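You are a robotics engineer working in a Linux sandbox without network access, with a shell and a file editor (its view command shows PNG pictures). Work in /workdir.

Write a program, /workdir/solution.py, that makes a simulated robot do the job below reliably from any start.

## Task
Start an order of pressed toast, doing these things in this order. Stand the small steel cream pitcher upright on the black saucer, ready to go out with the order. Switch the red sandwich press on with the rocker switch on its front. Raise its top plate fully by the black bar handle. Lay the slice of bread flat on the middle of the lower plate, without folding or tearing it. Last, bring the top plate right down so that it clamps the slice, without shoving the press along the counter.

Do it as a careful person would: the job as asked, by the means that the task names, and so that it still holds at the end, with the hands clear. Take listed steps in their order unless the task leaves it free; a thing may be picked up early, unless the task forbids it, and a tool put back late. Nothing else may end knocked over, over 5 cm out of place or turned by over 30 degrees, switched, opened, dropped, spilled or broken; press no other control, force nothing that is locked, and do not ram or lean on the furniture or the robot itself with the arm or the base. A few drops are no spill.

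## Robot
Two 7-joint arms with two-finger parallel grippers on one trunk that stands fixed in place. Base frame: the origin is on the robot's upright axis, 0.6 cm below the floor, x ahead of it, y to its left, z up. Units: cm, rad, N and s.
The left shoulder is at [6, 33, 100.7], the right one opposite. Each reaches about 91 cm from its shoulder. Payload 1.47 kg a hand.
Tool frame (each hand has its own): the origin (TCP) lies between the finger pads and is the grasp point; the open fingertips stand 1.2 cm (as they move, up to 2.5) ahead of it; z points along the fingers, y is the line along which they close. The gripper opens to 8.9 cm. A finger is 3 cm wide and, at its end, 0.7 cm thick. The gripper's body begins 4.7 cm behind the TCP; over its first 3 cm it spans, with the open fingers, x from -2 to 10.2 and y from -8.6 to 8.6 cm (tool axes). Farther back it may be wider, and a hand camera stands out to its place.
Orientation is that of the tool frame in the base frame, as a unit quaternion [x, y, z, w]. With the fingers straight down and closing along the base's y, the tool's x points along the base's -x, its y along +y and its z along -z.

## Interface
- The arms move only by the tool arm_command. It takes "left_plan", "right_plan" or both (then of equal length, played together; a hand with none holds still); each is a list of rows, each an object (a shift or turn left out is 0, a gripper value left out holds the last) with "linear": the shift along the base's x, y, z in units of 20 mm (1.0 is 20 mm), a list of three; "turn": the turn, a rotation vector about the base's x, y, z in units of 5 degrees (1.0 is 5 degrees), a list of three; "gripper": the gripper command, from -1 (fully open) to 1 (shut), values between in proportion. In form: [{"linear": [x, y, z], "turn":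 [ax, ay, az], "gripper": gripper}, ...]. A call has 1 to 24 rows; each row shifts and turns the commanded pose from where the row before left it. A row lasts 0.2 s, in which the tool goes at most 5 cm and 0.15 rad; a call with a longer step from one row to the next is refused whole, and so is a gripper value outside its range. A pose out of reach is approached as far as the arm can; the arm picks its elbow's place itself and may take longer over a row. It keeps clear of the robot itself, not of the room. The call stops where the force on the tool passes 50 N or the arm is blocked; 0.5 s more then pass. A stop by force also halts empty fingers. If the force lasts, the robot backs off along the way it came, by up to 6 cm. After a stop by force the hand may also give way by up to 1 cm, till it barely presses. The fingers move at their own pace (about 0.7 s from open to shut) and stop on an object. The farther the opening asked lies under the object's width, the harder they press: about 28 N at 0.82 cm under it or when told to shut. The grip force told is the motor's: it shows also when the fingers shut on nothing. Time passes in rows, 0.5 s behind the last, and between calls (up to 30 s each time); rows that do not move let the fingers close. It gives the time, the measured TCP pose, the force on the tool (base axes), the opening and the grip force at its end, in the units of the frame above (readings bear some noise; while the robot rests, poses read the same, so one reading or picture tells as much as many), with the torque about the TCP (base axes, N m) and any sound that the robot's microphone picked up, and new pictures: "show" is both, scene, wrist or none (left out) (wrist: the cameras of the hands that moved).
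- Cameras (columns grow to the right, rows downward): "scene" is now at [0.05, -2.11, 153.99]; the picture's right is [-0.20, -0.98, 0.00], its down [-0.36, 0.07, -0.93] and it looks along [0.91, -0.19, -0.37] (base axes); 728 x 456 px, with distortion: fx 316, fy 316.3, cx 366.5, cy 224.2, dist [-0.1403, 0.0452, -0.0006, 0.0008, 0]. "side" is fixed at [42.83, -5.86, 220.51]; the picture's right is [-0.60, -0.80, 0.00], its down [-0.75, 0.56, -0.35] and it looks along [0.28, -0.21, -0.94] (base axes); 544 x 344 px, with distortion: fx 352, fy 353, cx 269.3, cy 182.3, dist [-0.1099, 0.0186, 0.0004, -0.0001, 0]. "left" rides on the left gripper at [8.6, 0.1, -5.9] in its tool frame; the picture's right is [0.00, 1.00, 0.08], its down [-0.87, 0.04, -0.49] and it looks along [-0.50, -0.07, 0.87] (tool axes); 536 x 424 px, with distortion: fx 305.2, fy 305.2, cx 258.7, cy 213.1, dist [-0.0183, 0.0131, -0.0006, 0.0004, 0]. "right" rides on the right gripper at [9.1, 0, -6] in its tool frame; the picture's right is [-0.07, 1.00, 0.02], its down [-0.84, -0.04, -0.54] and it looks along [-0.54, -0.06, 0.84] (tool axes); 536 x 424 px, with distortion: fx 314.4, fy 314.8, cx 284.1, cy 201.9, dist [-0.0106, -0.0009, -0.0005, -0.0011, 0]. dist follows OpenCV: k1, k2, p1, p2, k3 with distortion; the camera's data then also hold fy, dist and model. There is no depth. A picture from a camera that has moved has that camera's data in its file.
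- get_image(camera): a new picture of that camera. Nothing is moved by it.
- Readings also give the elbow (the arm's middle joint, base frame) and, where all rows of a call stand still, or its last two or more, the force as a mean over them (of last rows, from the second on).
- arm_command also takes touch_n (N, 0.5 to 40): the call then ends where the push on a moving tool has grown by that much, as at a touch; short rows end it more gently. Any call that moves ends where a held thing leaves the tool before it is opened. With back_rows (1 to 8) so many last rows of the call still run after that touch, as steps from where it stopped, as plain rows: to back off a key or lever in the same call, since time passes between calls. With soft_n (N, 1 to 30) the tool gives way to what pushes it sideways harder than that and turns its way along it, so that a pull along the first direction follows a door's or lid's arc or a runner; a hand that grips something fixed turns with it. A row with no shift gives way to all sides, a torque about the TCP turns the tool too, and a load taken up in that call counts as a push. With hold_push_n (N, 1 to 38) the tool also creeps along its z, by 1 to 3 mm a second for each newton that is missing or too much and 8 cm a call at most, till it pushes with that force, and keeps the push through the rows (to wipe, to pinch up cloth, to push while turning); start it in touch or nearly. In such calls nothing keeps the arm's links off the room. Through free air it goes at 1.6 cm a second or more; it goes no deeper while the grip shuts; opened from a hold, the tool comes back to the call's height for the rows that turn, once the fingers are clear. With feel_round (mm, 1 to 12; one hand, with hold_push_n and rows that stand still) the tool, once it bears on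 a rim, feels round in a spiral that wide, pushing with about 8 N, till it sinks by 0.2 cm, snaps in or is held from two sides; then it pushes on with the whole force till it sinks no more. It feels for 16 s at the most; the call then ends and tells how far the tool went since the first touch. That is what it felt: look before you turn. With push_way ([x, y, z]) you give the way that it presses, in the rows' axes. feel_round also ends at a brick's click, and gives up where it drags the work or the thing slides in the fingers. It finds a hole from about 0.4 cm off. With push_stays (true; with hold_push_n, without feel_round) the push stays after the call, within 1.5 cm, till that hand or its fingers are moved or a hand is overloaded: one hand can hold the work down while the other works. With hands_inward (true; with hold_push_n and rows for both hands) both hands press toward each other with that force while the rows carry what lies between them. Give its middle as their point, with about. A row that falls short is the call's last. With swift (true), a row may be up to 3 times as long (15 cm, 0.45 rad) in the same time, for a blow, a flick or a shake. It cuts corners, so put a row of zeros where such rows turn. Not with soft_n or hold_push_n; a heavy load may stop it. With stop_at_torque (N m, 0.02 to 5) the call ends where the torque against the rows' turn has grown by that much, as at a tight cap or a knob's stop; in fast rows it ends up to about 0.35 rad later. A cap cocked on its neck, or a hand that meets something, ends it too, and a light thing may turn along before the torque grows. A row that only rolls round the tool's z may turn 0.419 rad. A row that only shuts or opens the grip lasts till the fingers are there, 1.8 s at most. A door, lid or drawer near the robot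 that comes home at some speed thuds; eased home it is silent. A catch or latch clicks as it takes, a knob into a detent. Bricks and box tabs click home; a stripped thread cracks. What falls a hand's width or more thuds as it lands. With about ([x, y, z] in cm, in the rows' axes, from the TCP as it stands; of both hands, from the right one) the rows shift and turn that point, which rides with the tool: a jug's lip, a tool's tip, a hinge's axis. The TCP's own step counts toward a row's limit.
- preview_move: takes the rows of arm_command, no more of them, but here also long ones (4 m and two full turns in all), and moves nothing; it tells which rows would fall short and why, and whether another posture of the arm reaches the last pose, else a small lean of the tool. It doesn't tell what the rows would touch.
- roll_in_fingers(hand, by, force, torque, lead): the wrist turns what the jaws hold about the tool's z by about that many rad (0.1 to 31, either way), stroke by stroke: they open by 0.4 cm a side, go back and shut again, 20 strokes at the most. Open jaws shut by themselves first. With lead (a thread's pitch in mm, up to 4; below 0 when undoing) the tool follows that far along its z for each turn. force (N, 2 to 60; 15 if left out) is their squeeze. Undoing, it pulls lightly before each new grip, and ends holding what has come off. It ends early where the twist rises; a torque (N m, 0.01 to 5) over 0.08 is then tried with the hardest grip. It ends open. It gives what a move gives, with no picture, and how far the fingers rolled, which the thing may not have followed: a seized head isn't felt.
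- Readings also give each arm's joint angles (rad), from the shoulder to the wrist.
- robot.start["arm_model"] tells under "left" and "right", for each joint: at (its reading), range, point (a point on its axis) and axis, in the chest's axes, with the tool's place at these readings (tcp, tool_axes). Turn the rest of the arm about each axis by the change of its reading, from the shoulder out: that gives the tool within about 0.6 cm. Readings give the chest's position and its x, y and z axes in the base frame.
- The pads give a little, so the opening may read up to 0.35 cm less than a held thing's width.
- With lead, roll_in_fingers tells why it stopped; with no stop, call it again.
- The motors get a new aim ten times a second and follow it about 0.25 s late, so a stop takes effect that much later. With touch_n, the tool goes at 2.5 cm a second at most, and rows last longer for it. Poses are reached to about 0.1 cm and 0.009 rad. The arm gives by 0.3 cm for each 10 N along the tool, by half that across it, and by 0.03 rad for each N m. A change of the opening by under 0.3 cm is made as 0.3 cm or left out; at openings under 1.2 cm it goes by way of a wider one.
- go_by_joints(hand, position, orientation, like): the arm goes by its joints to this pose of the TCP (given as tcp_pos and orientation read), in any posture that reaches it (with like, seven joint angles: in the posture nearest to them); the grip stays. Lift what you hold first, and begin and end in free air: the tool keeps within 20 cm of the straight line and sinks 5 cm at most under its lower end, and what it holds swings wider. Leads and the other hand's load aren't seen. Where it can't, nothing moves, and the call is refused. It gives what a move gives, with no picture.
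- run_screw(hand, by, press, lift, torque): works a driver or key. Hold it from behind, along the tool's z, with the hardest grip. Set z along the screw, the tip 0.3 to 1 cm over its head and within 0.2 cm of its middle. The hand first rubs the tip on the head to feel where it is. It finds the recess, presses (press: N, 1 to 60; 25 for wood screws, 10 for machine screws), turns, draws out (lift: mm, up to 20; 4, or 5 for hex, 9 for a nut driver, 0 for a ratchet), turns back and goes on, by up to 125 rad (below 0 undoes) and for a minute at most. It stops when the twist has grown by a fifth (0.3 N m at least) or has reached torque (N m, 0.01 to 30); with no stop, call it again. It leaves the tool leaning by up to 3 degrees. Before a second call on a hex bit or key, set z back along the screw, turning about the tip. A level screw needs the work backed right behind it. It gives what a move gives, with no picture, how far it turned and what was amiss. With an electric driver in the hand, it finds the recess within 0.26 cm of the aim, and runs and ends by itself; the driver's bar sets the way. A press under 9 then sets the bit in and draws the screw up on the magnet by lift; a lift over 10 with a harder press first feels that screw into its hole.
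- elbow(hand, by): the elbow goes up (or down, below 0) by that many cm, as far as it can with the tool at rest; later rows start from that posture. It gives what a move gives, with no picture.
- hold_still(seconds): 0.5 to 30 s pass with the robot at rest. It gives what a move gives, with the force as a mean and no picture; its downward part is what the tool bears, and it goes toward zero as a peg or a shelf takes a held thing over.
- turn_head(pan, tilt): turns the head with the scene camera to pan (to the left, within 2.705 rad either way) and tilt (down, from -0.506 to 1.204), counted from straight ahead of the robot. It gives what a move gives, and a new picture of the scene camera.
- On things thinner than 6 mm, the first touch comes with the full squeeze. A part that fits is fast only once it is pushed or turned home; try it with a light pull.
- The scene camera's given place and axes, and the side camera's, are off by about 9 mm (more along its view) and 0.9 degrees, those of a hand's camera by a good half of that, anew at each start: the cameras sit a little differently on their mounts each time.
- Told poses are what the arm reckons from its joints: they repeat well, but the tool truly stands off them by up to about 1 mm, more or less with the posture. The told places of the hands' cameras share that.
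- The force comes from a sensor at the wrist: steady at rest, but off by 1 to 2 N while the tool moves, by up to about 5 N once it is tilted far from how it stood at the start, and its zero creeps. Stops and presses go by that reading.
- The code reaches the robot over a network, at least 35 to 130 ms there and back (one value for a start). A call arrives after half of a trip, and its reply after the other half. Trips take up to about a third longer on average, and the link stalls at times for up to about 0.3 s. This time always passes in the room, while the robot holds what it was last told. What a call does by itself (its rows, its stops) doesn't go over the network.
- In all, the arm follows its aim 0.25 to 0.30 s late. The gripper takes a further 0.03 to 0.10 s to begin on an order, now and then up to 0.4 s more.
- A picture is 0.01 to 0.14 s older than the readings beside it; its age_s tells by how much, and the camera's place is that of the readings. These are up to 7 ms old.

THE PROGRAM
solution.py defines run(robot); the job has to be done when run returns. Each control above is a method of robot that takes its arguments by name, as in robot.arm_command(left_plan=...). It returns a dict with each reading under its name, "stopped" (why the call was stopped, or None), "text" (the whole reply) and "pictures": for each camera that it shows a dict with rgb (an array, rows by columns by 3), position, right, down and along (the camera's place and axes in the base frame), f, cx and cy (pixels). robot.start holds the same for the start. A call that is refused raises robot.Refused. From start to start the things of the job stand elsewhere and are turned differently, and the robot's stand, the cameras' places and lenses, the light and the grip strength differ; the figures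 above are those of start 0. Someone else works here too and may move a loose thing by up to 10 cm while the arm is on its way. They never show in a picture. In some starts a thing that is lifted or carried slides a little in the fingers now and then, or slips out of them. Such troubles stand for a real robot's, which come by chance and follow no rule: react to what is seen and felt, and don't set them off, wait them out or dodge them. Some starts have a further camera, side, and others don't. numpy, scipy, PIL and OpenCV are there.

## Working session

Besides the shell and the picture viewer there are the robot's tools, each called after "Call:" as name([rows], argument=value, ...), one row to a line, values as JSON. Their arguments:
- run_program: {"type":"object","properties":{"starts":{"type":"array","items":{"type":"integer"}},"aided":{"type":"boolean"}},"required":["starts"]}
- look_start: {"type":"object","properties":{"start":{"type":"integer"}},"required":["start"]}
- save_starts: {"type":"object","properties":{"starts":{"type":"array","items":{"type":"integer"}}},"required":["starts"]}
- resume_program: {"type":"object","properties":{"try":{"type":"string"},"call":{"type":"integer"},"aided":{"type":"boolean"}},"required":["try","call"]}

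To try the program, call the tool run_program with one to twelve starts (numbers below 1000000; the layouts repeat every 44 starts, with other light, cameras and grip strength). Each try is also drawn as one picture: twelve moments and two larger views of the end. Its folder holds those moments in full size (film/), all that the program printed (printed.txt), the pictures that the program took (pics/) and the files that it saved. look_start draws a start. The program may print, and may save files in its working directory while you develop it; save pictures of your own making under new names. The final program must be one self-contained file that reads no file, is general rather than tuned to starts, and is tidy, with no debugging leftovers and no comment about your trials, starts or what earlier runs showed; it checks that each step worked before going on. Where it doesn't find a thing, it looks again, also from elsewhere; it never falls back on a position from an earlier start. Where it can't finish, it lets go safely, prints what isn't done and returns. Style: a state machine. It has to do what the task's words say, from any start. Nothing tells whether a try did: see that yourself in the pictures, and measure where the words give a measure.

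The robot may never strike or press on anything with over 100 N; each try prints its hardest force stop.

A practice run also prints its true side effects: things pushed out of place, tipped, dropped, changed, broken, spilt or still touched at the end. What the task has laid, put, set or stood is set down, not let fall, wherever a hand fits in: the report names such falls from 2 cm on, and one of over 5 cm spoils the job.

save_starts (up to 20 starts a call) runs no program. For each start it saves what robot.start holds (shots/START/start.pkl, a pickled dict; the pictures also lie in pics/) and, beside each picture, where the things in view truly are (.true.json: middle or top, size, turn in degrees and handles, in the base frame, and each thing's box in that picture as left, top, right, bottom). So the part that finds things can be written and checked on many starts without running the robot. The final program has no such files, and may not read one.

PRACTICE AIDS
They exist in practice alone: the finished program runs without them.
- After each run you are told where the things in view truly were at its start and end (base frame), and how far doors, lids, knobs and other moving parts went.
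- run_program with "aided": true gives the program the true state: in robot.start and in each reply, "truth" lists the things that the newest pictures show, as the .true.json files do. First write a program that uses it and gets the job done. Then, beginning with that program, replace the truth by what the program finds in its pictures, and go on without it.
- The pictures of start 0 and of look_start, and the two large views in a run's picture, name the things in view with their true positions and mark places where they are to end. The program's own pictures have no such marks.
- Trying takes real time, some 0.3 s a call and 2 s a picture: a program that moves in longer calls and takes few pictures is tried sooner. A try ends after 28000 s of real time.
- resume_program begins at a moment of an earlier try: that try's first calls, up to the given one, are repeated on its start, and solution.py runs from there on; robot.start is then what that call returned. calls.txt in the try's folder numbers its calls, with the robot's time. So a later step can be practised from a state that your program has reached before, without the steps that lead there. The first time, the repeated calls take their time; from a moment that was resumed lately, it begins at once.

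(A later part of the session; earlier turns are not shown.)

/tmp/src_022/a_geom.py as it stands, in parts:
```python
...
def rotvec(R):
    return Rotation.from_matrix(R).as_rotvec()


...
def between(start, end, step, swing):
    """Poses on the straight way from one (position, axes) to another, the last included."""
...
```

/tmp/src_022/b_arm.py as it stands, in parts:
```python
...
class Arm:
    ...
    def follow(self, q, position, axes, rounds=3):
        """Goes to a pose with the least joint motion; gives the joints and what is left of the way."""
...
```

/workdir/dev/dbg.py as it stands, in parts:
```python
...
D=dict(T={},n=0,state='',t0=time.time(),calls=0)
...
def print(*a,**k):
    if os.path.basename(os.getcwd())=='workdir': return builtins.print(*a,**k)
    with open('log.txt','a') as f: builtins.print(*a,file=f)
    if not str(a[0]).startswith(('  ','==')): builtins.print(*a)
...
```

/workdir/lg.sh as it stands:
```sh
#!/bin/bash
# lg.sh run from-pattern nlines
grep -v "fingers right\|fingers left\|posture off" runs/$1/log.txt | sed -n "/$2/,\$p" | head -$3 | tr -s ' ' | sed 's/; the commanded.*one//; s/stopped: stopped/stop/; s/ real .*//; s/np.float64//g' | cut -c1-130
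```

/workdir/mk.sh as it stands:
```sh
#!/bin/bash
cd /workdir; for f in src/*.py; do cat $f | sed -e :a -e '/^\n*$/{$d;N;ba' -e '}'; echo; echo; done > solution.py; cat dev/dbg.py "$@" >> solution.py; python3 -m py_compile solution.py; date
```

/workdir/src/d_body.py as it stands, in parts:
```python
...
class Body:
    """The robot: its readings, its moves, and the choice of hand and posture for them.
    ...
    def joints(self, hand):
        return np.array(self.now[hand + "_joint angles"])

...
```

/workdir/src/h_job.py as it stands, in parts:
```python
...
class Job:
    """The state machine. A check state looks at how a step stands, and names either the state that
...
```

Call:
run_program(starts=[1,13,15,17,19,44,62,54,51,47], aided=true)

```text
start 1: the program ran to its end; ended at 335 s after 183 calls; force stops 0; side effects: none; picture: runs/034_start1/film.png
truly, at the start (base frame, cm): 
truly, at the end (base frame, cm): cream pitcher middle [60.4, 32.3, 95.9], turned 100.0 degrees; saucer middle [60.6, 30.7, 91.6], turned -6.0 degrees; sandwich press switch middle [55.0, -30.1, 93.3], turned to 7.0 degrees (shut -7.0, open 7.0); sandwich press plate middle [65.8, -18.5, 100.3], turned to 1.9 degrees (shut 0.0, open 100.0); slice of bread middle [65.9, -18.5, 97.0]; second sandwich press plate top [66.3, -18.4, 96.3], turned -87.0 degrees; bran flakes box middle [91.4, 31.5, 155.6], turned -89.0 degrees; rice puffs box middle [91.6, 21.0, 155.6], turned -89.0 degrees; bran flakes box middle [91.2, 42.0, 155.6], turned -89.0 degrees; rice puffs box middle [91.8, 10.5, 155.6], turned -89.0 degrees
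truly, parts that move: sandwich press switch turns from -7 (shut) to 7 (open) degrees: -7 at the start, -7 to 7 on the way, 7 at the end; sandwich press plate turns from 0 (shut) to 100 (open) degrees: -0 at the start, -0 to 100 on the way, 1.9 at the end; sugar pourer lid turns from 0 (shut) to 100 (open) degrees: -0 at the start, -0 to -0 on the way, -0 at the end; grape bin lid turns from 0 (shut) to 85 (open) degrees: 11.2 at the start, 11.2 to 11.2 on the way, 11.2 at the end; berry bin lid turns from 0 (shut) to 85 (open) degrees: -0 at the start, -0 to -0 on the way, -0 at the end; sugar pourer lid turns from 0 (shut) to 100 (open) degrees: -0 at the start, -0 to -0 on the way, -0 at the end; oat ring knob turns from 0 (shut) to 300 (open) degrees: 0 at the start, 0 to 0 on the way, 0 at the end; soup drawer slides from 0 (shut) to 340 (open) mm: 45.4 at the start, 45.4 to 45.4 on the way, 45.4 at the end
Done: the pitcher is on the saucer, and the press is on and shut on the slice.

start 13: the program ran to its end; ended at 67 s after 31 calls; force stops 0; side effects: none; picture: runs/034_start13/film.png
truly, at the start (base frame, cm): cream pitcher middle [79.7, 12.3, 95.3], turned 87.0 degrees; saucer middle [62.4, 34.1, 91.9], turned -132.0 degrees; sandwich press switch middle [55.3, -19.8, 93.6], turned to -7.0 degrees (shut -7.0, open 7.0); sandwich press plate middle [68.9, -11.7, 100.1], turned to -0.0 degrees (shut 0.0, open 100.0); slice of bread middle [57.4, 13.1, 91.4]; sugar pourer middle [32.9, -60.0, 141.5], turned -176.0 degrees; sugar pourer middle [24.4, -59.6, 141.5], turned 142.0 degrees; sugar pourer middle [41.8, -60.6, 141.5], turned -157.0 degrees; grape bin lid middle [35.9, -68.1, 117.3], turned to -0.0 degrees (shut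 0.0, open 85.0); berry bin lid middle [24.7, -67.5, 117.3], turned to -0.0 degrees (shut 0.0, open 85.0); sugar pourer middle [15.3, -59.2, 141.5], turned 171.0 degrees; orange bin lid middle [13.5, -66.9, 117.3], turned to -0.0 degrees (shut 0.0, open 85.0); sugar pourer middle [6.9, -58.6, 141.5], turned 173.0 degrees; sugar pourer lid middle [15.3, -59.1, 148.3], turned to -0.0 degrees (shut 0.0, open 100.0); grape jelly portion middle [35.7, -72.2, 110.7], turned 180.0 degrees; bowl middle [59.0, -44.0, 93.2], turned 104.0 degrees
truly, at the end (base frame, cm): cream pitcher middle [79.7, 12.3, 95.3], turned 87.0 degrees; saucer middle [62.4, 34.1, 91.9], turned -132.0 degrees; sandwich press plate middle [68.9, -11.7, 100.1], turned to -0.0 degrees (shut 0.0, open 100.0); slice of bread middle [57.4, 13.1, 91.4]; sandwich press middle [71.2, -12.3, 94.1], turned -103.0 degrees; soup drawer middle [69.1, 15.0, 75.5], slid to 0.0 (shut 0.0, open 34.0); soup kettle heat dial middle [78.9, 28.4, 96.0], turned to 210.0 degrees (shut 210.0, open 0.0)
truly, parts that move: sandwich press switch turns from -7 (shut) to 7 (open) degrees: -7 at the start, -7 to -7 on the way, -7 at the end; sandwich press plate turns from 0 (shut) to 100 (open) degrees: -0 at the start, -0 to -0 on the way, -0 at the end; grape bin lid turns from 0 (shut) to 85 (open) degrees: -0 at the start, -0 to -0 on the way, -0 at the end; berry bin lid turns from 0 (shut) to 85 (open) degrees: -0 at the start, -0 to -0 on the way, -0 at the end; orange bin lid turns from 0 (shut) to 85 (open) degrees: -0 at the start, -0 to -0 on the way, -0 at the end; sugar pourer lid turns from 0 (shut) to 100 (open) degrees: -0 at the start, -0 to -0 on the way, -0 at the end; oat ring knob turns from 0 (shut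) to 300 (open) degrees: 0 at the start, 0 to 0 on the way, 0 at the end; corn flake knob turns from 0 (shut) to 300 (open) degrees: 0 at the start, 0 to 0 on the way, 0 at the end
feel_counter: the fingers touched nothing
feel_counter: the fingers touched nothing
feel_counter: the fingers touched nothing
feel_counter: the fingers touched nothing

start 15: the program ran to its end; ended at 279 s after 148 calls; force stops 0; side effects: none; picture: runs/034_start15/film.png
truly, at the start (base frame, cm): cream pitcher middle [59.3, -47.7, 94.9], turned 49.0 degrees; saucer middle [61.3, -28.9, 91.5], turned -50.0 degrees; sandwich press switch middle [22.5, -63.6, 93.2], turned to -7.0 degrees (shut -7.0, open 7.0); sandwich press plate middle [38.1, -60.7, 99.7], turned to -0.0 degrees (shut 0.0, open 100.0); slice of bread middle [51.1, -39.0, 91.1]
truly, at the end (base frame, cm): cream pitcher middle [62.5, -27.9, 95.8], turned 49.0 degrees; saucer middle [61.3, -28.9, 91.5], turned -50.0 degrees; sandwich press switch middle [22.5, -63.6, 93.2], turned to 7.0 degrees (shut -7.0, open 7.0); sandwich press plate middle [38.1, -60.7, 100.2], turned to 1.9 degrees (shut 0.0, open 100.0); slice of bread middle [38.5, -60.9, 96.9]
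truly, parts that move: sandwich press switch turns from -7 (shut) to 7 (open) degrees: -7 at the start, -7 to 7 on the way, 7 at the end; sandwich press plate turns from 0 (shut) to 100 (open) degrees: -0 at the start, -0 to 100 on the way, 1.9 at the end; oat ring knob turns from 0 (shut) to 300 (open) degrees: 0 at the start, 0 to 0 on the way, 0 at the end; soup drawer slides from 0 (shut) to 340 (open) mm: 0 at the start, 0 to 0 on the way, 0 at the end; soup kettle heat dial turns from 210 (shut) to 0 (open) degrees: 210 at the start, 210 to 210 on the way, 210 at the end; corn flake knob turns from 0 (shut) to 300 (open) degrees: 0 at the start, 0 to 0 on the way, 0 at the end; grape bin lid turns from 0 (shut) to 85 (open) degrees: -0 at the start, -0 to -0 on the way, -0 at the end; cereal drawer slides from 0 (shut) to 340 (open) mm: 0 at the start, 0 to 0 on the way, 0 at the end
Done: the pitcher is on the saucer, and the press is on and shut on the slice.

start 17: the program ran to its end; ended at 279 s after 148 calls; force stops 0; side effects: none; picture: runs/034_start17/film.png
truly, at the start (base frame, cm): cream pitcher middle [72.8, 19.9, 96.8], turned 92.0 degrees; saucer middle [61.0, 42.4, 93.4], turned -163.0 degrees; sandwich press switch middle [50.2, -16.1, 95.1], turned to -7.0 degrees (shut -7.0, open 7.0); sandwich press plate middle [61.0, -4.5, 101.6], turned to -0.0 degrees (shut 0.0, open 100.0); slice of bread middle [59.9, 21.2, 92.9]; sugar pourer middle [25.2, -54.6, 142.8], turned -180.0 degrees; sugar pourer middle [34.0, -55.9, 142.8], turned -161.0 degrees; sugar pourer middle [16.7, -53.7, 142.8], turned 138.0 degrees; berry bin lid middle [16.5, -61.6, 118.8], turned to -0.0 degrees (shut 0.0, open 85.0); sugar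 pourer lid middle [25.2, -54.6, 149.2], turned to -0.0 degrees (shut 0.0, open 100.0); sugar pourer lid middle [34.0, -55.8, 149.2], turned to -0.0 degrees (shut 0.0, open 100.0); bowl middle [54.6, -30.8, 94.7], turned 160.0 degrees; sugar pourer middle [7.7, -52.6, 142.8], turned 168.0 degrees; sugar pourer middle [33.0, -65.0, 142.8], turned 161.0 degrees; orange bin lid middle [5.4, -60.3, 118.8], turned to -0.0 degrees (shut 0.0, open 85.0); oat ring knob middle [73.7, -38.5, 118.8], turned to 0.0 degrees (shut 0.0, open 300.0)
truly, at the end (base frame, cm): cream pitcher middle [61.1, 43.9, 97.7], turned 92.0 degrees; saucer middle [61.0, 42.4, 93.4], turned -163.0 degrees; sandwich press switch middle [50.2, -16.1, 95.0], turned to 7.0 degrees (shut -7.0, open 7.0); sandwich press plate middle [61.1, -4.5, 102.0], turned to 1.8 degrees (shut 0.0, open 100.0); slice of bread middle [61.2, -4.2, 98.7]; second sandwich press plate top [61.6, -4.5, 98.1], turned -87.0 degrees; oat ring knob middle [73.7, -38.5, 118.8], turned to 0.0 degrees (shut 0.0, open 300.0); corn flake knob middle [71.3, -58.4, 118.8], turned to 0.0 degrees (shut 0.0, open 300.0); sugar pourer middle [34.0, -55.9, 142.8], turned -161.0 degrees; sugar pourer lid middle [34.0, -55.8, 149.2], turned to -0.0 degrees (shut 0.0, open 100.0); oat ring hopper lid middle [85.2, -39.9, 154.1], turned 83.0 degrees; bowl middle [54.6, -30.8, 94.7], turned 160.0 degrees; sugar pourer middle [25.2, -54.6, 142.8], turned -180.0 degrees; sugar pourer middle [33.0, -65.0, 142.8], turned 161.0 degrees; corn flake hopper lid middle [82.8, -59.8, 154.1], turned 83.0 degrees; sugar pourer lid middle [25.2, -54.6, 149.2], turned to -0.0 degrees (shut 0.0, open 100.0)
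truly, parts that move: sandwich press switch turns from -7 (shut) to 7 (open) degrees: -7 at the start, -7 to 7 on the way, 7 at the end; sandwich press plate turns from 0 (shut) to 100 (open) degrees: -0 at the start, -0 to 100 on the way, 1.8 at the end; berry bin lid turns from 0 (shut) to 85 (open) degrees: -0 at the start, -0 to -0 on the way, -0 at the end; sugar pourer lid turns from 0 (shut) to 100 (open) degrees: -0 at the start, -0 to -0 on the way, -0 at the end; sugar pourer lid turns from 0 (shut) to 100 (open) degrees: -0 at the start, -0 to -0 on the way, -0 at the end; orange bin lid turns from 0 (shut) to 85 (open) degrees: -0 at the start, -0 to -0 on the way, -0 at the end; oat ring knob turns from 0 (shut) to 300 (open) degrees: 0 at the start, 0 to 0 on the way, 0 at the end; corn flake knob turns from 0 (shut) to 300 (open) degrees: 0 at the start, 0 to 0 on the way, 0 at the end
Done: the pitcher is on the saucer, and the press is on and shut on the slice.

start 19: the program ran to its end; ended at 245 s after 133 calls; force stops 0; side effects: none; picture: runs/034_start19/film.png
truly, at the start (base frame, cm): cream pitcher middle [64.9, 39.5, 96.9], turned 112.0 degrees; saucer middle [40.0, 39.8, 93.5], turned -58.0 degrees; sandwich press switch middle [75.1, 1.3, 95.2], turned to -7.0 degrees (shut -7.0, open 7.0); sandwich press plate middle [75.1, 17.2, 101.7], turned to -0.0 degrees (shut 0.0, open 100.0); slice of bread middle [51.8, 28.6, 93.0]; batter cup middle [35.6, 66.0, 97.9], turned -54.0 degrees
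truly, at the end (base frame, cm): cream pitcher middle [39.4, 41.5, 97.8], turned 112.0 degrees; saucer middle [40.0, 39.8, 93.5], turned -58.0 degrees; sandwich press switch middle [75.1, 1.3, 95.1], turned to 7.0 degrees (shut -7.0, open 7.0); sandwich press plate middle [75.2, 17.2, 102.1], turned to 1.8 degrees (shut 0.0, open 100.0); slice of bread middle [75.3, 17.6, 98.8]; second sandwich press plate top [75.5, 17.6, 98.2], turned -44.0 degrees; whipped butter portion middle [69.6, -76.3, 112.3], turned -142.0 degrees; pure honey portion middle [61.1, -83.7, 112.3], turned -142.0 degrees; butter bin lid middle [70.6, -77.4, 119.8], turned to 6.8 degrees (shut 0.0, open 85.0); orange bin lid middle [79.0, -70.0, 118.9], turned to -0.0 degrees (shut 0.0, open 85.0); honey bin lid middle [62.1, -84.8, 118.9], turned to -0.0 degrees (shut 0.0, open 85.0); whipped butter portion middle [73.2, -80.5, 112.3], turned -135.0 degrees; orange marmalade portion middle [81.7, -73.1, 112.3], turned -137.0 degrees; pure honey portion middle [64.7, -87.8, 112.3], turned -143.0 degrees; sugar pourer middle [68.4, -68.6, 142.4], turned -143.0 degrees; berry bin lid middle [87.5, -62.7, 118.9], turned to -0.0 degrees (shut 0.0, open 85.0)
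truly, parts that move: sandwich press switch turns from -7 (shut) to 7 (open) degrees: -7 at the start, -7 to 7 on the way, 7 at the end; sandwich press plate turns from 0 (shut) to 100 (open) degrees: -0 at the start, -0 to 100 on the way, 1.8 at the end; butter bin lid turns from 0 (shut) to 85 (open) degrees: 6.8 at the start, 6.8 to 6.8 on the way, 6.8 at the end; orange bin lid turns from 0 (shut) to 85 (open) degrees: -0 at the start, -0 to -0 on the way, -0 at the end; honey bin lid turns from 0 (shut) to 85 (open) degrees: -0 at the start, -0 to -0 on the way, -0 at the end; berry bin lid turns from 0 (shut) to 85 (open) degrees: -0 at the start, -0 to -0 on the way, -0 at the end; soup drawer slides from 0 (shut) to 340 (open) mm: 61 at the start, 61 to 61 on the way, 61 at the end; soup kettle heat dial turns from 210 (shut) to 0 (open) degrees: 210 at the start, 210 to 210 on the way, 210 at the end
Done: the pitcher is on the saucer, and the press is on and shut on the slice.

start 44: the program ran to its end; ended at 473 s after 260 calls; force stops 0; side effects: none; picture: runs/034_start44/film.png
truly, at the start (base frame, cm): cream pitcher middle [82.3, -12.5, 96.5], turned 81.0 degrees; saucer middle [68.0, 5.8, 93.1], turned -33.0 degrees; sandwich press switch middle [62.8, -49.0, 94.8], turned to -7.0 degrees (shut -7.0, open 7.0); sandwich press plate middle [74.3, -38.0, 101.3], turned to -0.0 degrees (shut 0.0, open 100.0); slice of bread middle [68.5, -13.2, 92.7]; batter cup middle [68.0, 24.6, 97.5], turned -96.0 degrees
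truly, at the end (base frame, cm): cream pitcher middle [68.6, 7.8, 97.4], turned 78.0 degrees; saucer middle [68.0, 5.8, 93.1], turned -33.0 degrees; sandwich press switch middle [61.8, -48.9, 94.8], turned to 7.0 degrees (shut -7.0, open 7.0); sandwich press plate middle [73.3, -38.0, 101.8], turned to 2.0 degrees (shut 0.0, open 100.0); slice of bread middle [72.9, -38.1, 98.5]; sandwich press middle [75.6, -38.0, 95.4], turned -90.0 degrees; bowl middle [65.6, -71.6, 94.4], turned 163.0 degrees; soup drawer middle [74.0, -15.5, 76.7], slid to 0.0 (shut 0.0, open 34.0)
truly, parts that move: sandwich press switch turns from -7 (shut) to 7 (open) degrees: -7 at the start, -7 to 7 on the way, 7 at the end; sandwich press plate turns from 0 (shut) to 100 (open) degrees: -0 at the start, -0 to 100 on the way, 2 at the end; soup kettle heat dial turns from 210 (shut) to 0 (open) degrees: 210 at the start, 210 to 210 on the way, 210 at the end; soup drawer slides from 0 (shut) to 340 (open) mm: 0 at the start, 0 to 0 on the way, 0 at the end; oat ring knob turns from 0 (shut) to 300 (open) degrees: 0 at the start, 0 to 0 on the way, 0 at the end; corn flake knob turns from 0 (shut) to 300 (open) degrees: 0 at the start, 0 to 0 on the way, 0 at the end; cereal drawer slides from 0 (shut) to 340 (open) mm: 0 at the start, 0 to 0 on the way, 0 at the end
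lay_slice: the hand fell short
lay_slice: the hand fell short
lay_slice: the slice is not between the fingers
lower_plate: stopped in row 10 (right hand): the held thing left the tool; the commanded pose is now the measured one

start 62: the program ran to its end; ended at 278 s after 143 calls; force stops 0; side effects: none; picture: runs/034_start62/film.png
truly, at the start (base frame, cm): cream pitcher middle [61.9, -49.9, 95.0], turned 57.0 degrees; saucer middle [65.4, -29.7, 91.6], turned -147.0 degrees; sandwich press switch middle [22.0, -63.6, 93.3], turned to -7.0 degrees (shut -7.0, open 7.0); sandwich press plate middle [37.6, -61.0, 99.8], turned to -0.0 degrees (shut 0.0, open 100.0); slice of bread middle [52.6, -41.9, 91.1]
truly, at the end (base frame, cm): cream pitcher middle [66.0, -28.8, 95.9], turned 63.0 degrees; saucer middle [65.4, -29.7, 91.6], turned -147.0 degrees; sandwich press switch middle [22.0, -63.6, 93.2], turned to 7.0 degrees (shut -7.0, open 7.0); sandwich press plate middle [37.6, -61.0, 100.3], turned to 2.1 degrees (shut 0.0, open 100.0); slice of bread middle [38.4, -61.3, 96.9]; oatmeal box middle [65.0, -71.9, 156.1], turned -138.0 degrees; oatmeal box middle [57.2, -79.0, 156.1], turned -138.0 degrees
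truly, parts that move: sandwich press switch turns from -7 (shut) to 7 (open) degrees: -7 at the start, -7 to 7 on the way, 7 at the end; sandwich press plate turns from 0 (shut) to 100 (open) degrees: -0 at the start, -0 to 100 on the way, 2.1 at the end; oat ring knob turns from 0 (shut) to 300 (open) degrees: 0 at the start, 0 to 0 on the way, 0 at the end; soup drawer slides from 0 (shut) to 340 (open) mm: 0 at the start, 0 to 0 on the way, 0 at the end; soup kettle heat dial turns from 210 (shut) to 0 (open) degrees: 210 at the start, 210 to 210 on the way, 210 at the end; cereal drawer slides from 0 (shut) to 340 (open) mm: 0 at the start, 0 to 0 on the way, 0 at the end; corn flake knob turns from 0 (shut) to 300 (open) degrees: 0 at the start, 0 to 0 on the way, 0 at the end; grape bin lid turns from 0 (shut) to 85 (open) degrees: 7.2 at the start, 7.2 to 7.2 on the way, 7.2 at the end
Done: the pitcher is on the saucer, and the press is on and shut on the slice.

start 54: the program ran to its end; ended at 288 s after 154 calls; force stops 0; side effects: none; picture: runs/034_start54/film.png
truly, at the start (base frame, cm): cream pitcher middle [74.1, 6.9, 95.6], turned 106.0 degrees; saucer middle [55.2, 28.1, 92.2], turned 0.0 degrees; sandwich press switch middle [59.9, -32.4, 93.9], turned to -7.0 degrees (shut -7.0, open 7.0); sandwich press plate middle [66.6, -18.0, 100.4], turned to -0.0 degrees (shut 0.0, open 100.0); slice of bread middle [58.7, 8.5, 91.7]; sugar pourer middle [34.8, -67.4, 141.1], turned -169.0 degrees; sugar pourer middle [26.3, -68.1, 141.1], turned 149.0 degrees; sugar pourer middle [43.8, -67.0, 141.1], turned -150.0 degrees; batter cup middle [62.3, 42.8, 96.6], turned -77.0 degrees; sugar pourer lid middle [34.8,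 -67.3, 147.0], turned to -0.0 degrees (shut 0.0, open 100.0); sugar pourer middle [17.2, -68.7, 141.1], turned 178.0 degrees; grape bin lid middle [38.8, -75.2, 117.6], turned to -0.0 degrees (shut 0.0, open 85.0); sugar pourer lid middle [26.4, -68.1, 147.0], turned to -0.0 degrees (shut 0.0, open 100.0); sugar pourer lid middle [43.7, -66.9, 147.0], turned to -0.0 degrees (shut 0.0, open 100.0); berry bin lid middle [27.6, -75.9, 117.6], turned to -0.0 degrees (shut 0.0, open 85.0)
truly, at the end (base frame, cm): cream pitcher middle [54.7, 29.7, 96.5], turned 106.0 degrees; saucer middle [55.2, 28.1, 92.2], turned 0.0 degrees; sandwich press plate middle [66.7, -18.0, 100.8], turned to 1.8 degrees (shut 0.0, open 100.0); slice of bread middle [67.0, -17.6, 97.5]
truly, parts that move: sandwich press switch turns from -7 (shut) to 7 (open) degrees: -7 at the start, -7 to 7 on the way, 7 at the end; sandwich press plate turns from 0 (shut) to 100 (open) degrees: -0 at the start, -0 to 100 on the way, 1.8 at the end; sugar pourer lid turns from 0 (shut) to 100 (open) degrees: -0 at the start, -0 to -0 on the way, -0 at the end; grape bin lid turns from 0 (shut) to 85 (open) degrees: -0 at the start, -0 to -0 on the way, -0 at the end; sugar pourer lid turns from 0 (shut) to 100 (open) degrees: -0 at the start, -0 to -0 on the way, -0 at the end; sugar pourer lid turns from 0 (shut) to 100 (open) degrees: -0 at the start, -0 to -0 on the way, -0 at the end; berry bin lid turns from 0 (shut) to 85 (open) degrees: -0 at the start, -0 to -0 on the way, -0 at the end; oat ring knob turns from 0 (shut) to 300 (open) degrees: 0 at the start, 0 to 0 on the way, 0 at the end
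Done: the pitcher is on the saucer, and the press is on and shut on the slice.

start 51: the program ran to its end; ended at 303 s after 149 calls; force stops 0; side effects: none; picture: runs/034_start51/film.png
truly, at the start (base frame, cm): cream pitcher middle [73.3, 15.1, 96.7], turned 74.0 degrees; saucer middle [56.0, 35.9, 93.3], turned -176.0 degrees; sandwich press switch middle [52.4, -24.0, 95.0], turned to -7.0 degrees (shut -7.0, open 7.0); sandwich press plate middle [61.5, -11.1, 101.5], turned to -0.0 degrees (shut 0.0, open 100.0); slice of bread middle [52.8, 16.7, 92.9]; sugar pourer middle [32.9, -55.8, 142.9], turned -159.0 degrees; sugar pourer middle [24.0, -54.8, 142.9], turned -178.0 degrees; grape bin lid middle [26.7, -63.3, 120.8], turned to 15.6 degrees (shut 0.0, open 85.0); grape jelly portion middle [26.9, -61.6, 112.2], turned -2.0 degrees; sugar pourer middle [15.5, -54.1, 142.9], turned 140.0 degrees; berry bin lid middle [15.5, -62.2, 120.3], turned to 11.6 degrees (shut 0.0, open 85.0); bowl middle [52.9, -42.4, 94.6], turned 104.0 degrees; sugar pourer middle [23.5, -64.3, 142.9], turned -176.0 degrees; oat ring knob middle [72.0, -37.2, 118.8], turned to 0.0 degrees (shut 0.0, open 300.0); orange bin lid middle [4.4, -61.0, 118.8], turned to -0.0 degrees (shut 0.0, open 85.0); batter cup middle [65.6, 58.9, 97.8], turned -129.0 degrees
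truly, at the end (base frame, cm): cream pitcher middle [56.3, 37.3, 97.6], turned 74.0 degrees; saucer middle [56.0, 35.9, 93.3], turned -176.0 degrees; sandwich press plate middle [61.6, -11.1, 102.0], turned to 1.8 degrees (shut 0.0, open 100.0); slice of bread middle [61.4, -11.1, 98.7]; oat ring knob middle [72.0, -37.2, 118.8], turned to 0.0 degrees (shut 0.0, open 300.0); corn flake knob middle [70.2, -57.1, 118.8], turned to 0.0 degrees (shut 0.0, open 300.0); sugar pourer middle [32.9, -55.8, 142.9], turned -159.0 degrees; bowl middle [52.9, -42.4, 94.6], turned 104.0 degrees; sugar pourer middle [24.0, -54.8, 142.9], turned -178.0 degrees; rice puffs box middle [91.8, 25.3, 157.7], turned -95.0 degrees; grape bin lid middle [26.7, -63.3, 120.8], turned to 15.6 degrees (shut 0.0, open 85.0); rice puffs box middle [90.8, 14.8, 157.7], turned -95.0 degrees; bran flakes box middle [92.7, 35.7, 157.7], turned -95.0 degrees; grape jelly portion middle [26.9, -61.6, 112.2], turned -2.0 degrees; sandwich press middle [63.8, -10.7, 95.6], turned -79.0 degrees; sugar pourer middle [23.5, -64.3, 142.9], turned -176.0 degrees
truly, parts that move: sandwich press switch turns from -7 (shut) to 7 (open) degrees: -7 at the start, -7 to 7 on the way, 7 at the end; sandwich press plate turns from 0 (shut) to 100 (open) degrees: -0 at the start, -0 to 100 on the way, 1.8 at the end; grape bin lid turns from 0 (shut) to 85 (open) degrees: 15.6 at the start, 15.6 to 15.6 on the way, 15.6 at the end; berry bin lid turns from 0 (shut) to 85 (open) degrees: 11.6 at the start, 11.6 to 11.6 on the way, 11.6 at the end; oat ring knob turns from 0 (shut) to 300 (open) degrees: 0 at the start, 0 to 0 on the way, 0 at the end; orange bin lid turns from 0 (shut) to 85 (open) degrees: -0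 at the start, -0 to -0 on the way, -0 at the end; corn flake knob turns from 0 (shut) to 300 (open) degrees: 0 at the start, 0 to 0 on the way, 0 at the end; soup drawer slides from 0 (shut) to 340 (open) mm: 67.6 at the start, 67.6 to 67.6 on the way, 67.6 at the end
Done: the pitcher is on the saucer, and the press is on and shut on the slice.

start 47: the program ran to its end; ended at 287 s after 154 calls; force stops 0; side effects: none; picture: runs/034_start47/film.png
truly, at the start (base frame, cm): cream pitcher middle [73.7, 6.5, 95.8], turned 91.0 degrees; saucer middle [57.2, 27.3, 92.4], turned 5.0 degrees; sandwich press switch middle [58.0, -34.5, 94.1], turned to -7.0 degrees (shut -7.0, open 7.0); sandwich press plate middle [65.4, -20.5, 100.6], turned to -0.0 degrees (shut 0.0, open 100.0); slice of bread middle [57.6, 4.3, 92.0]; sugar pourer middle [33.2, -70.7, 142.2], turned -171.0 degrees; batter cup middle [61.9, 44.2, 96.8], turned -165.0 degrees; sugar pourer middle [42.1, -70.5, 142.2], turned -152.0 degrees; sugar pourer middle [24.7, -71.1, 142.2], turned 147.0 degrees; bowl middle [57.0, -53.5, 93.7], turned -154.0 degrees
truly, at the end (base frame, cm): cream pitcher middle [57.2, 28.8, 96.7], turned 91.0 degrees; saucer middle [57.2, 27.3, 92.4], turned 5.0 degrees; sandwich press plate middle [65.5, -20.5, 101.1], turned to 1.9 degrees (shut 0.0, open 100.0); slice of bread middle [65.8, -20.4, 97.8]; bran flakes box middle [90.0, 27.7, 156.1], turned -88.0 degrees; bran flakes box middle [89.7, 38.2, 156.1], turned -88.0 degrees; rice puffs box middle [90.4, 17.2, 156.1], turned -88.0 degrees; rice puffs box middle [90.8, 6.7, 156.1], turned -88.0 degrees
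truly, parts that move: sandwich press switch turns from -7 (shut) to 7 (open) degrees: -7 at the start, -7 to 7 on the way, 7 at the end; sandwich press plate turns from 0 (shut) to 100 (open) degrees: -0 at the start, -0 to 100 on the way, 1.9 at the end; oat ring knob turns from 0 (shut) to 300 (open) degrees: 0 at the start, 0 to 0 on the way, 0 at the end; soup kettle heat dial turns from 210 (shut) to 0 (open) degrees: 210 at the start, 210 to 210 on the way, 210 at the end; soup drawer slides from 0 (shut) to 340 (open) mm: 0 at the start, 0 to 0 on the way, 0 at the end; corn flake knob turns from 0 (shut) to 300 (open) degrees: 0 at the start, 0 to 0 on the way, 0 at the end; cereal drawer slides from 0 (shut) to 340 (open) mm: 0 at the start, 0 to 0 on the way, 0 at the end; grape bin lid turns from 0 (shut) to 85 (open) degrees: -0 at the start, -0 to -0 on the way, -0 at the end
Done: the pitcher is on the saucer, and the press is on and shut on the slice.
```

```bash
cd /workdir && ./lg.sh 034_start13 '== survey' 32; echo; ./lg.sh 034_start44 '== slide_to_edge' 90 | grep -v "^ found\|chose right 0\.\(1\|2\).*70)"; grep -h "lost w" runs/034*/log.txt | cut -c1-100
```

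```text
== survey call 0 t 0.0
 found press <[ 83.3 -15.18 89.15] -14.1> 0.56 err [ 0.7 -0.18 -1.6 ] -0.6
 found counter <[ 50.8 -28.96 89.15] -3.4> 1.00 
 found kettle <[97.7 29.54 89.15] -178.3> 0.00 
 found bowl <[ 59.64 -44.13 89.15] 0.0> 0.96 err [ 0.64 -0.13 -1.65] -0.0
 rest left 0.52 22.1 11.1 [ 0.3 -0.44 -0.59 1.52 0. 0.72 0. ]
 rest right 1.97 8.4 8.1 [-0.77 -0.5 0.59 1.92 0. 0.7 0. ]
== align call 5 t 11.0
 found press <[ 85.3 -15.91 89.76] -14.2> 0.43 err [ 2.7 -0.91 -0.99] -0.8
 found kettle <[97.03 29.32 89.76] -177.1> 0.00 
 found bowl <[ 59.07 -43.79 89.76] 0.0> 0.92 err [ 0.07 0.21 -1.04] -0.0
 chose right 0.1 [(0, 70)] [-0.41 -0.34 0.8 1.92 -0.12 0.81 0.56]
 found press <[ 82.54 -15.08 90.75] -13.6> 0.72 err [-0.06 -0.08 -0. ] -0.1
 found kettle <[93.79 30.3 90.75] -176.5> 0.00 
 found bowl <[ 56.61 -43.25 90.75] 0.0> 0.91 err [-2.39 0.75 -0.05] -0.0
== feel_counter call 8 t 15.8
 chose right 1.53 [(-12, 0, 50)] [-0.74 -0.53 1.44 2.19 0.02 0.52 -0.72]
feel_counter: the fingers touched nothing
== feel_counter call 14 t 30.6
 chose right 1.48 [(-12, 0, 50)] [-0.74 -0.53 1.44 2.19 0.02 0.52 -0.72]
 stop in row 13 (right hand): TOUCH [array([ 0.8, -0.9, 0. ])]
feel_counter: the fingers touched nothing
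== feel_counter call 21 t 47.8
 chose right 1.48 [(-12, 0, 50)] [-0.74 -0.53 1.44 2.19 0.02 0.52 -0.72]
feel_counter: the fingers touched nothing
== feel_counter call 26 t 57.6
 chose right 1.48 [(-12, 0, 50)] [-0.74 -0.53 1.44 2.19 0.02 0.52 -0.72]
feel_counter: the fingers touched nothing

== slide_to_edge call 105 t 185.7
 chose right 1.5 [(<[ 58.98 -13.66 92.01] 2.4>, (2.351685541752972), 75)] [ 0.31 0.35 0.08 1.37 -0.17 1.2 0.56]
 slid [-0.1 -0.4 1.2]
== lay_slice call 113 t 209.1
 chose right 0.35 [(0, 20, -90, 0, 7)] [ 1.55 -0.63 -0.94 2.49 -1.69 0.81 0.05]
 shut w 0.73 g 3.8 F [-1.4 -0.8 -0.5] (array([ 0.16, -0.02, 5.31]), array([ 2.87, 47.51, 1.39]))
 stop in row 9 (right hand): the held thing left the tool [array([-1.3, -0.2, 0.2])]
 lost w 0.84 g 1.4 F [-1.3 -0.2 0.2] (array([ 0.11, -2.1 , 6.4 ]), array([13.08, 47.49, 5.59]))
 up w 0.84 g 1.7 F [-1.3 -0.2 0.2] (array([ 0.12, -2.08, 6.4 ]), array([13.08, 47.49, 5.59]))
lay_slice: the hand fell short
== check_slice call 133 t 238.9
== slide_to_edge call 137 t 244.3
 chose right 0.65 [(<[ 58.96 -14.11 92.01] 2.4>, (2.351685541752972), 90)] [0.32 0.57 0. 0.94 0. 1.62 0.26]
 slid [ 0.8 -0.3 2.1]
== lay_slice call 146 t 268.5
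 chose right 0.37 [(0, 20, -90, 0, 7)] [ 1.53 -0.64 -0.94 2.49 -1.69 0.81 0.04]
 shut w 0.64 g 4.2 F [-1.7 -0.8 -0.4] (array([0.11, 0.06, 5.77]), array([ 3.35, 46.99, 1.29]))
 up w 0.59 g 3.5 F [-1. -0.8 -0.5] (array([ 0.07, -1.81, 5.52]), array([12.76, 47. , 6.49]))
lay_slice: the hand fell short
== check_slice call 164 t 296.7
== slide_to_edge call 169 t 303.3
 chose right 0.73 [(<[ 58.99 -14.44 92.01] 2.4>, (2.351685541752972), 90)] [0.31 0.62 0. 0.87 0. 1.65 0.25]
 slid [ 0.8 -0.9 1.9]
== lay_slice call 178 t 327.1
 chose right 0.41 [(-15, 20, -90, -30, 7)] [-0.02 -0.32 0.56 2.42 -1.12 0.52 0.1 ]
 shut w 0.92 g 1.3 F [-0.7 -0.5 -0.5] (array([-0.07, 0.14, 6.02]), array([ 3.12, 46.29, 1.29]))
lay_slice: the slice is not between the fingers
== check_slice call 193 t 350.0
== slide_to_edge call 197 t 354.7
 chose right 0.98 [(<[ 59. -14.57 92.01] 2.4>, (2.351685541752972), 90)] [0.3 0.67 0. 0.79 0. 1.68 0.4 ]
 slid [ 1. -0.2 2. ]
== lay_slice call 206 t 379.4
 chose right 0.41 [(-15, 20, -90, -30, 7)] [-0.02 -0.32 0.56 2.43 -1.12 0.51 0.1 ]
 shut w 0.87 g 1.3 F [-0.4 -0.7 -0.4] (array([0.03, 0.08, 5.86]), array([ 3.02, 46.3 , 1.29]))
 up w 0.87 g 0.8 F [-0.4 -0.6 -0.1] (array([-0.04, -1.84, 5.72]), array([12.4 , 45.61, 7.49]))
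== check_slice call 229 t 416.5
== centre_slice call 233 t 421.0
 chose right 0.85 [(<[ 73.08 -38.22 97.91] -16.0>, (2.351685541752972), 75)] [-0.14 0.28 0.08 1.3 0. 1.3 -0.11]
 slid [-1.1 -0.4 1. ]
== check_slice call 241 t 431.2
== lower_plate call 245 t 435.9
 LED off [-0.08 0.02 0.21 0. 0.27 -0.01 -0.37]
 chose right 7.5 (0, 20, -2, -90, 0, 2.3) [-0.3 0.6 0.4 1.3 0.11 -0.34 -1.9 ]
 arc 100.0 92.0 92.3 [ 0.02 -1.3 2.8 ] [0. 0. 0.]
 stop in row 10 (right hand): the held thing left the tool [array([-3., -1., 0.])]
 lost w 1.79 g 1.2 F [-3. -1. 0.] (array([ -0.03, -30.04, -1.24]), array([14.85, 22.39, 6.49]))
lower_plate: stopped in row 10 (right hand): the held thing left the tool
    lost w 0.84 g 1.4 F [-1.3 -0.2  0.2] (array([ 0.11, -2.1 ,  6.4 ]), array([13.08, 47.49,  5.59])
    lost w 1.79 g 1.2 F [-3. -1.  0.] (array([ -0.03, -30.04,  -1.24]), array([14.85, 22.39,  6.49])
```

```bash
cd /workdir && tail -5 runs/034_start44/log.txt | cut -c1-200; grep -il "thud" runs/*/log.txt | head; grep -n "preview" -r src_v1 dev/*.py | head -5; cat src/b_arm.py | sed -n 1,102p; cat fake.py
```

```text
   chose right 7.5 (0, 20, -2, -90, 0, 2.3) [-0.3   0.6   0.4   1.3   0.11 -0.34 -1.9 ]
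   arc 100.0 92.0 92.3 [ 0.02 -1.3   2.8 ] [0. 0. 0.]
   stopped: stopped in row 10 (right hand): the held thing left the tool; the commanded pose is now the measured one [array([-3., -1.,  0.])]
    lost w 1.79 g 1.2 F [-3. -1.  0.] (array([ -0.03, -30.04,  -1.24]), array([14.85, 22.39,  6.49]))
lower_plate: stopped in row 10 (right hand): the held thing left the tool; the commanded pose is now the measured one
runs/016_start0/log.txt
runs/022_start57/log.txt
runs/029_start16/log.txt
dev/e1.py:6:    r=robot.preview_move(left_plan=[{'linear':[10,0,0]},{'linear':[30,0,0]}]); print(r)
# ---------------------------------------------------------------- arm model

# Balls that cover the right arm's links (the left arm is its mirror image): the number of
# joints that carry the ball, its place from the shoulder with all joints at zero, its radius.
LINK_BALLS = np.array([
    (2, 0, 5, 1, 6.2), (2, 0, 5, 10, 5.8), (2, 0, 1, 17, 5.5), (3, 1.5, 1, 23, 5.5),
    (3, 5.2, 2, 29.3, 5.8), (4, 5.2, -6, 29.3, 5.8), (4, 1.5, -6, 35, 5), (4, -2.5, -3, 41, 5),
    (4, -2.5, 0, 47, 4.6), (5, -2.5, -2.5, 52, 4.8), (5, -2.5, -7, 57, 4.2), (5, -2.5, -6, 63.5, 4.6),
    (6, -2.5, 1, 63.5, 4.8), (6, -9.5, 0, 63, 5), (6, -10.1, 0, 68, 4.4), (6, -10.1, 0, 72.5, 4.4)])
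FINGER_BALLS, HAND_BALLS = 24, 47


def hand_balls(opening):
    """Balls (x, y, z, radius) that cover the gripper in its tool frame, the fingers first."""
    y, tip = opening / 2, lead(opening)
    knuckle = (0, np.interp(opening, (0, 3, OPEN), (4.5, 5.9, 7.9)),
               np.interp(opening, (0, 3, OPEN), (-4.5, -5.0, -7.1)), 1.0)
    pad = [(x, y + 0.35, tip - back, 0.4) for x in (-1.2, 0, 1.2) for back in (0.4, 1.9, 3.5)]
    finger = pad + [(0, y + 0.75, tip - back, 0.7) for back in (1.5, 2.7, 3.9)]
    side = [knuckle, (0, y + 1.1, tip - 4.7, 1.1), (0, y + 2.6, tip - 6.2, 1.1), (0, 3.2, -7.2, 2.5),
            (0.8, 2.3, -10.5, 3.0), (-0.8, 2.3, -10.5, 3.0), (0, 4.5, -17, 1.4), (-4.0, 1.0, -9.2, 1.4),
            (-4.0, 1.0, -11.6, 1.4)]
    middle = [(0, 0, -8, 3.4), (0, 0, -13.5, 4.3), (5.3, 0, -10.8, 1.2), (7.2, 0, -9.5, 1.2), (9.5, 0, -7.6, 2.6)]
    mirror = np.array([1, -1, 1, 1])
    return np.vstack([finger, finger * mirror, side, side * mirror, middle])


class Arm:
    """Kinematics of one arm; all methods work on batches of joint angles."""

    def __init__(self, model, chest):
        self.limits = np.array(model["range"])
        self.points = np.array(model["point"]) + chest
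        self.axes = unit(model["axis"])
        self.tcp = np.array(model["tcp"]) + chest
        self.tool = Rotation.from_matrix(np.array(model["tool_axes"]).T).as_matrix()
        spins, shifts = self.links(-np.array([model["at"]]))
        self.points = np.einsum("kij,kj->ki", spins[0, :7], self.points) + shifts[0, :7]
        self.axes = np.einsum("kij,kj->ki", spins[0, :7], self.axes)
        self.tcp, self.tool = spins[0, 7] @ self.tcp + shifts[0, 7], spins[0, 7] @ self.tool
        self.shoulder = self.points[0]
        self.sense = np.sign(self.axes[0, 2])
        self.cover = LINK_BALLS[:, 1:4] * [1, self.sense, 1] + self.shoulder

    def links(self, q):
        spins = np.tile(np.eye(3), (len(q), 8, 1, 1))
        shifts = np.zeros((len(q), 8, 3))
        for k, (point, axis) in enumerate(zip(self.points, self.axes)):
            K = np.cross(np.eye(3), axis)
            a = q[:, k, None, None]
            spins[:, k + 1] = spins[:, k] @ (np.eye(3) + np.sin(a) * K + (1 - np.cos(a)) * (K @ K))
            shifts[:, k + 1] = shifts[:, k] + (spins[:, k] - spins[:, k + 1]) @ point
        return spins, shifts

    def pose(self, q):
        spins, shifts = self.links(q)
        return spins[:, 7] @ self.tcp + shifts[:, 7], spins[:, 7] @ self.tool

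    def follow(self, q, position, axes, rounds=3):
        """Goes to a pose with the least joint motion; gives the joints and what is left of the way."""
        for k in range(rounds + 1):
            spins, shifts = self.links(q)
            tcp = spins[:, 7] @ self.tcp + shifts[:, 7]
            error = np.hstack([(position - tcp) / 30, rotvec(axes @ (spins[:, 7] @ self.tool).transpose(0, 2, 1))])
            if k == rounds:
                return q, 30 * np.linalg.norm(error, axis=1)
            lines = np.einsum("nkij,kj->nki", spins[:, :7], self.axes)
            points = np.einsum("nkij,kj->nki", spins[:, :7], self.points) + shifts[:, :7]
            J = np.concatenate([np.cross(lines, tcp[:, None] - points) / 30, lines], 2)
            step = (J @ np.linalg.solve(J.transpose(0, 2, 1) @ J + 1e-3 * np.eye(6), error[..., None]))[..., 0]
            step /= np.maximum(1, np.abs(step).max(1, keepdims=True) / 0.4)
            q = np.clip(q + step, self.limits[:, 0] + 0.03, self.limits[:, 1] - 0.03)

    def postures(self, position, axes):
        """Several postures for each of these poses, with the index of the pose that each reaches."""
        seeds = np.array([(swivel, -0.2, -swivel, 1.7, *wrist, 0) for swivel in (-0.9, 0, 0.9)
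                          for wrist in ((0, 1.0), (1.5, 1.0), (-1.5, 1.0), (0, -0.7))])
        index = np.repeat(np.arange(len(position)), len(seeds))
        q, position, axes = np.tile(seeds, (len(position), 1)), position[index], axes[index]
        wrist = position - 25 * axes[:, :, 2] - self.shoulder
        q[:, 0] += self.sense * np.arctan2(wrist[:, 1], np.maximum(wrist[:, 0], 5))
        for _ in range(4):
            twist = self.pose(q)[1].transpose(0, 2, 1) @ axes
            roll = np.arctan2(twist[:, 1, 0] - twist[:, 0, 1], twist[:, 0, 0] + twist[:, 1, 1])
            q[:, 6] = wrap(q[:, 6] + self.sense * roll, 2 * np.pi)
            q, rest = self.follow(q, position, axes, 4)
        return q[rest < 0.05], index[rest < 0.05]

    def slack(self, q):
        """How far the joints are from their stops, and the elbow from straight."""
        return np.minimum(np.minimum(q - self.limits[:, 0], self.limits[:, 1] - q).min(1), q[:, 3] - 0.42)

    def balls(self, q, opening):
        """Centres and radii of the balls that cover gripper and links, in that order."""
        spins, shifts = self.links(q)
        hand = hand_balls(opening)
        link = LINK_BALLS[:, 0].astype(int)
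        on_hand = (self.tcp + hand[:, :3] @ self.tool.T) @ spins[:, 7].transpose(0, 2, 1) + shifts[:, 7, None]
        on_links = np.einsum("nkij,kj->nki", spins[:, link], self.cover) + shifts[:, link]
        return np.concatenate([on_hand, on_links], 1), np.r_[hand[:, 3], LINK_BALLS[:, 4]]


"""A kinematic stand-in for the robot, to dry-run programs."""
from lib import *
class Fake:
    class Refused(Exception): pass
    def __init__(s,n):
        s.start=start(n); s.start['truth']=list(truth(n).values()); s.now=dict(s.start); s.calls=0
        s.A={h:Arm(s.start['arm_model'][h],np.array(s.start['chest position'])) for h in HANDS}
    def set(s,h,q):
        p,R=s.A[h].pose(q); s.now.update({h+'_joint angles':q[0].tolist(),h+'_tcp_pos':p[0].tolist(),h+'_orientation':Rotation.from_matrix(R[0]).as_quat().tolist()})
    def go_by_joints(s,hand,position,orientation,like): s.calls+=1; s.set(hand,np.array([like])); return dict(s.now)
    def arm_command(s,**k):
        if "touch_n" in k and k["touch_n"]<5: k={n:v[:len(v)//2] for n,v in k.items() if "plan" in n}
        s.calls+=1
        for h in HANDS:
            if h+'_plan' not in k: continue
            q=np.array([s.now[h+'_joint angles']]); p,R=s.A[h].pose(q)
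            for r in k[h+'_plan']:
                p=p+2*np.array(r['linear']); R=Rotation.from_rotvec(np.radians(r['turn'])*5).as_matrix()@R; q,e=s.A[h].follow(q,p,R)
                if 'gripper' in r: s.now[h+'_opening']=(1-r['gripper'])/2*OPEN
            s.set(h,q)
        return dict(s.now)
    def get_image(s,camera): return dict(s.now)
    def hold_still(s,seconds): return dict(s.now)
    def turn_head(s,pan,tilt): return dict(s.now)
if __name__=='__main__':
    import os; os.makedirs('/tmp/f',exist_ok=True); os.chdir('/tmp/f')
    exec(compile(open('/workdir/solution.py').read(),'/workdir/solution.py','exec')); f=Fake(int(sys.argv[1])); run(f); print(f.calls,'calls')
```

```bash
cd /workdir && cat > dev/x4.py <<'EOF'


def troubled(): D['tr']=9
Job.lower_plate=lambda s:None
_ch=Body.choose
def choose(s,*a):
    hand,poses,n=_ch(s,*a)
    if len(poses)>10:
        way=[s.aim[hand]]+poses[1:]
        rows = [{"linear": ((b[0] - a[0]) / 2).tolist(), "turn": (np.degrees(rotvec(b[1] @ a[1].T)) / 5).tolist()} for a, b in zip(way, way[1:])]
        t=time.time(); r=s.robot.preview_move(**{hand+'_plan':rows}); print('   PREVIEW',time.time()-t,{k:v for k,v in r.items() if k not in('truth',)})
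        r=s.robot.preview_move(**{hand+'_plan':rows[:3]}); print('   PREVIEW',{k:v for k,v in r.items() if k not in('truth',)})
        print('   limits',s.arms[hand].limits.T)
    return hand,poses,n
Body.choose=choose
_g=Body.glide
def glide(s,hand,poses,**k):
    poses=list(poses); q=s.joints(hand)[None]; a=s.aim[hand]
    for p in poses:
        for w in between(a,p,2,.1): q,_=s.arms[hand].follow(q,w[0][None],w[1][None])
        a=p
    r=_g(s,hand,poses,**k); print('   q',s.joints(hand),'model',q[0], s.now['text'][:400] if r else '')
    return r
Body.glide=glide
EOF
./mk.sh dev/x4.py; cp runs/034_start44/s113.pkl resume.pkl
```

```text
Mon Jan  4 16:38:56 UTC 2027
```

Call:
resume_program(try="034_start44", call=113, aided=true)

```text
start 44: the program ran to its end; ended at 235 s after 19 calls; force stops 0; side effects: bread was dropped, not set down; slice of bread was let fall 5 cm into its place; picture: runs/035_start44/film.png
truly, at the start (base frame, cm): cream pitcher middle [82.3, -12.5, 96.5], turned 81.0 degrees; saucer middle [68.0, 5.8, 93.1], turned -33.0 degrees; sandwich press switch middle [62.8, -49.0, 94.8], turned to -7.0 degrees (shut -7.0, open 7.0); sandwich press plate middle [74.3, -38.0, 101.3], turned to -0.0 degrees (shut 0.0, open 100.0); slice of bread middle [68.5, -13.2, 92.7]; batter cup middle [68.0, 24.6, 97.5], turned -96.0 degrees
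truly, at the end (base frame, cm): cream pitcher middle [68.6, 7.8, 97.4], turned 78.0 degrees; saucer middle [68.0, 5.8, 93.1], turned -33.0 degrees; sandwich press switch middle [61.8, -48.9, 94.8], turned to 7.0 degrees (shut -7.0, open 7.0); sandwich press plate middle [91.9, -38.1, 112.6], turned to 100.0 degrees (shut 0.0, open 100.0); slice of bread middle [62.8, -12.0, 92.7]; second sandwich press plate top [73.9, -38.0, 97.9], turned -90.0 degrees; soup kettle heat dial middle [80.8, 1.6, 97.2], turned to 210.0 degrees (shut 210.0, open 0.0); sandwich press middle [75.6, -38.0, 95.4], turned -90.0 degrees; soup drawer middle [74.0, -15.5, 76.7], slid to 0.0 (shut 0.0, open 34.0); soup kettle lid middle [98.2, 3.5, 124.5], turned -84.0 degrees; soup kettle middle [98.2, 3.5, 107.0], turned -84.0 degrees; batter cup middle [68.0, 24.6, 97.5], turned -96.0 degrees
truly, parts that move: sandwich press switch turns from -7 (shut) to 7 (open) degrees: -7 at the start, -7 to 7 on the way, 7 at the end; sandwich press plate turns from 0 (shut) to 100 (open) degrees: -0 at the start, -0 to 100 on the way, 100 at the end; soup kettle heat dial turns from 210 (shut) to 0 (open) degrees: 210 at the start, 210 to 210 on the way, 210 at the end; soup drawer slides from 0 (shut) to 340 (open) mm: 0 at the start, 0 to 0 on the way, 0 at the end; oat ring knob turns from 0 (shut) to 300 (open) degrees: 0 at the start, 0 to 0 on the way, 0 at the end; corn flake knob turns from 0 (shut) to 300 (open) degrees: 0 at the start, 0 to 0 on the way, 0 at the end; cereal drawer slides from 0 (shut) to 340 (open) mm: 0 at the start, 0 to 0 on the way, 0 at the end
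lay_slice: the slice is not between the fingers
```

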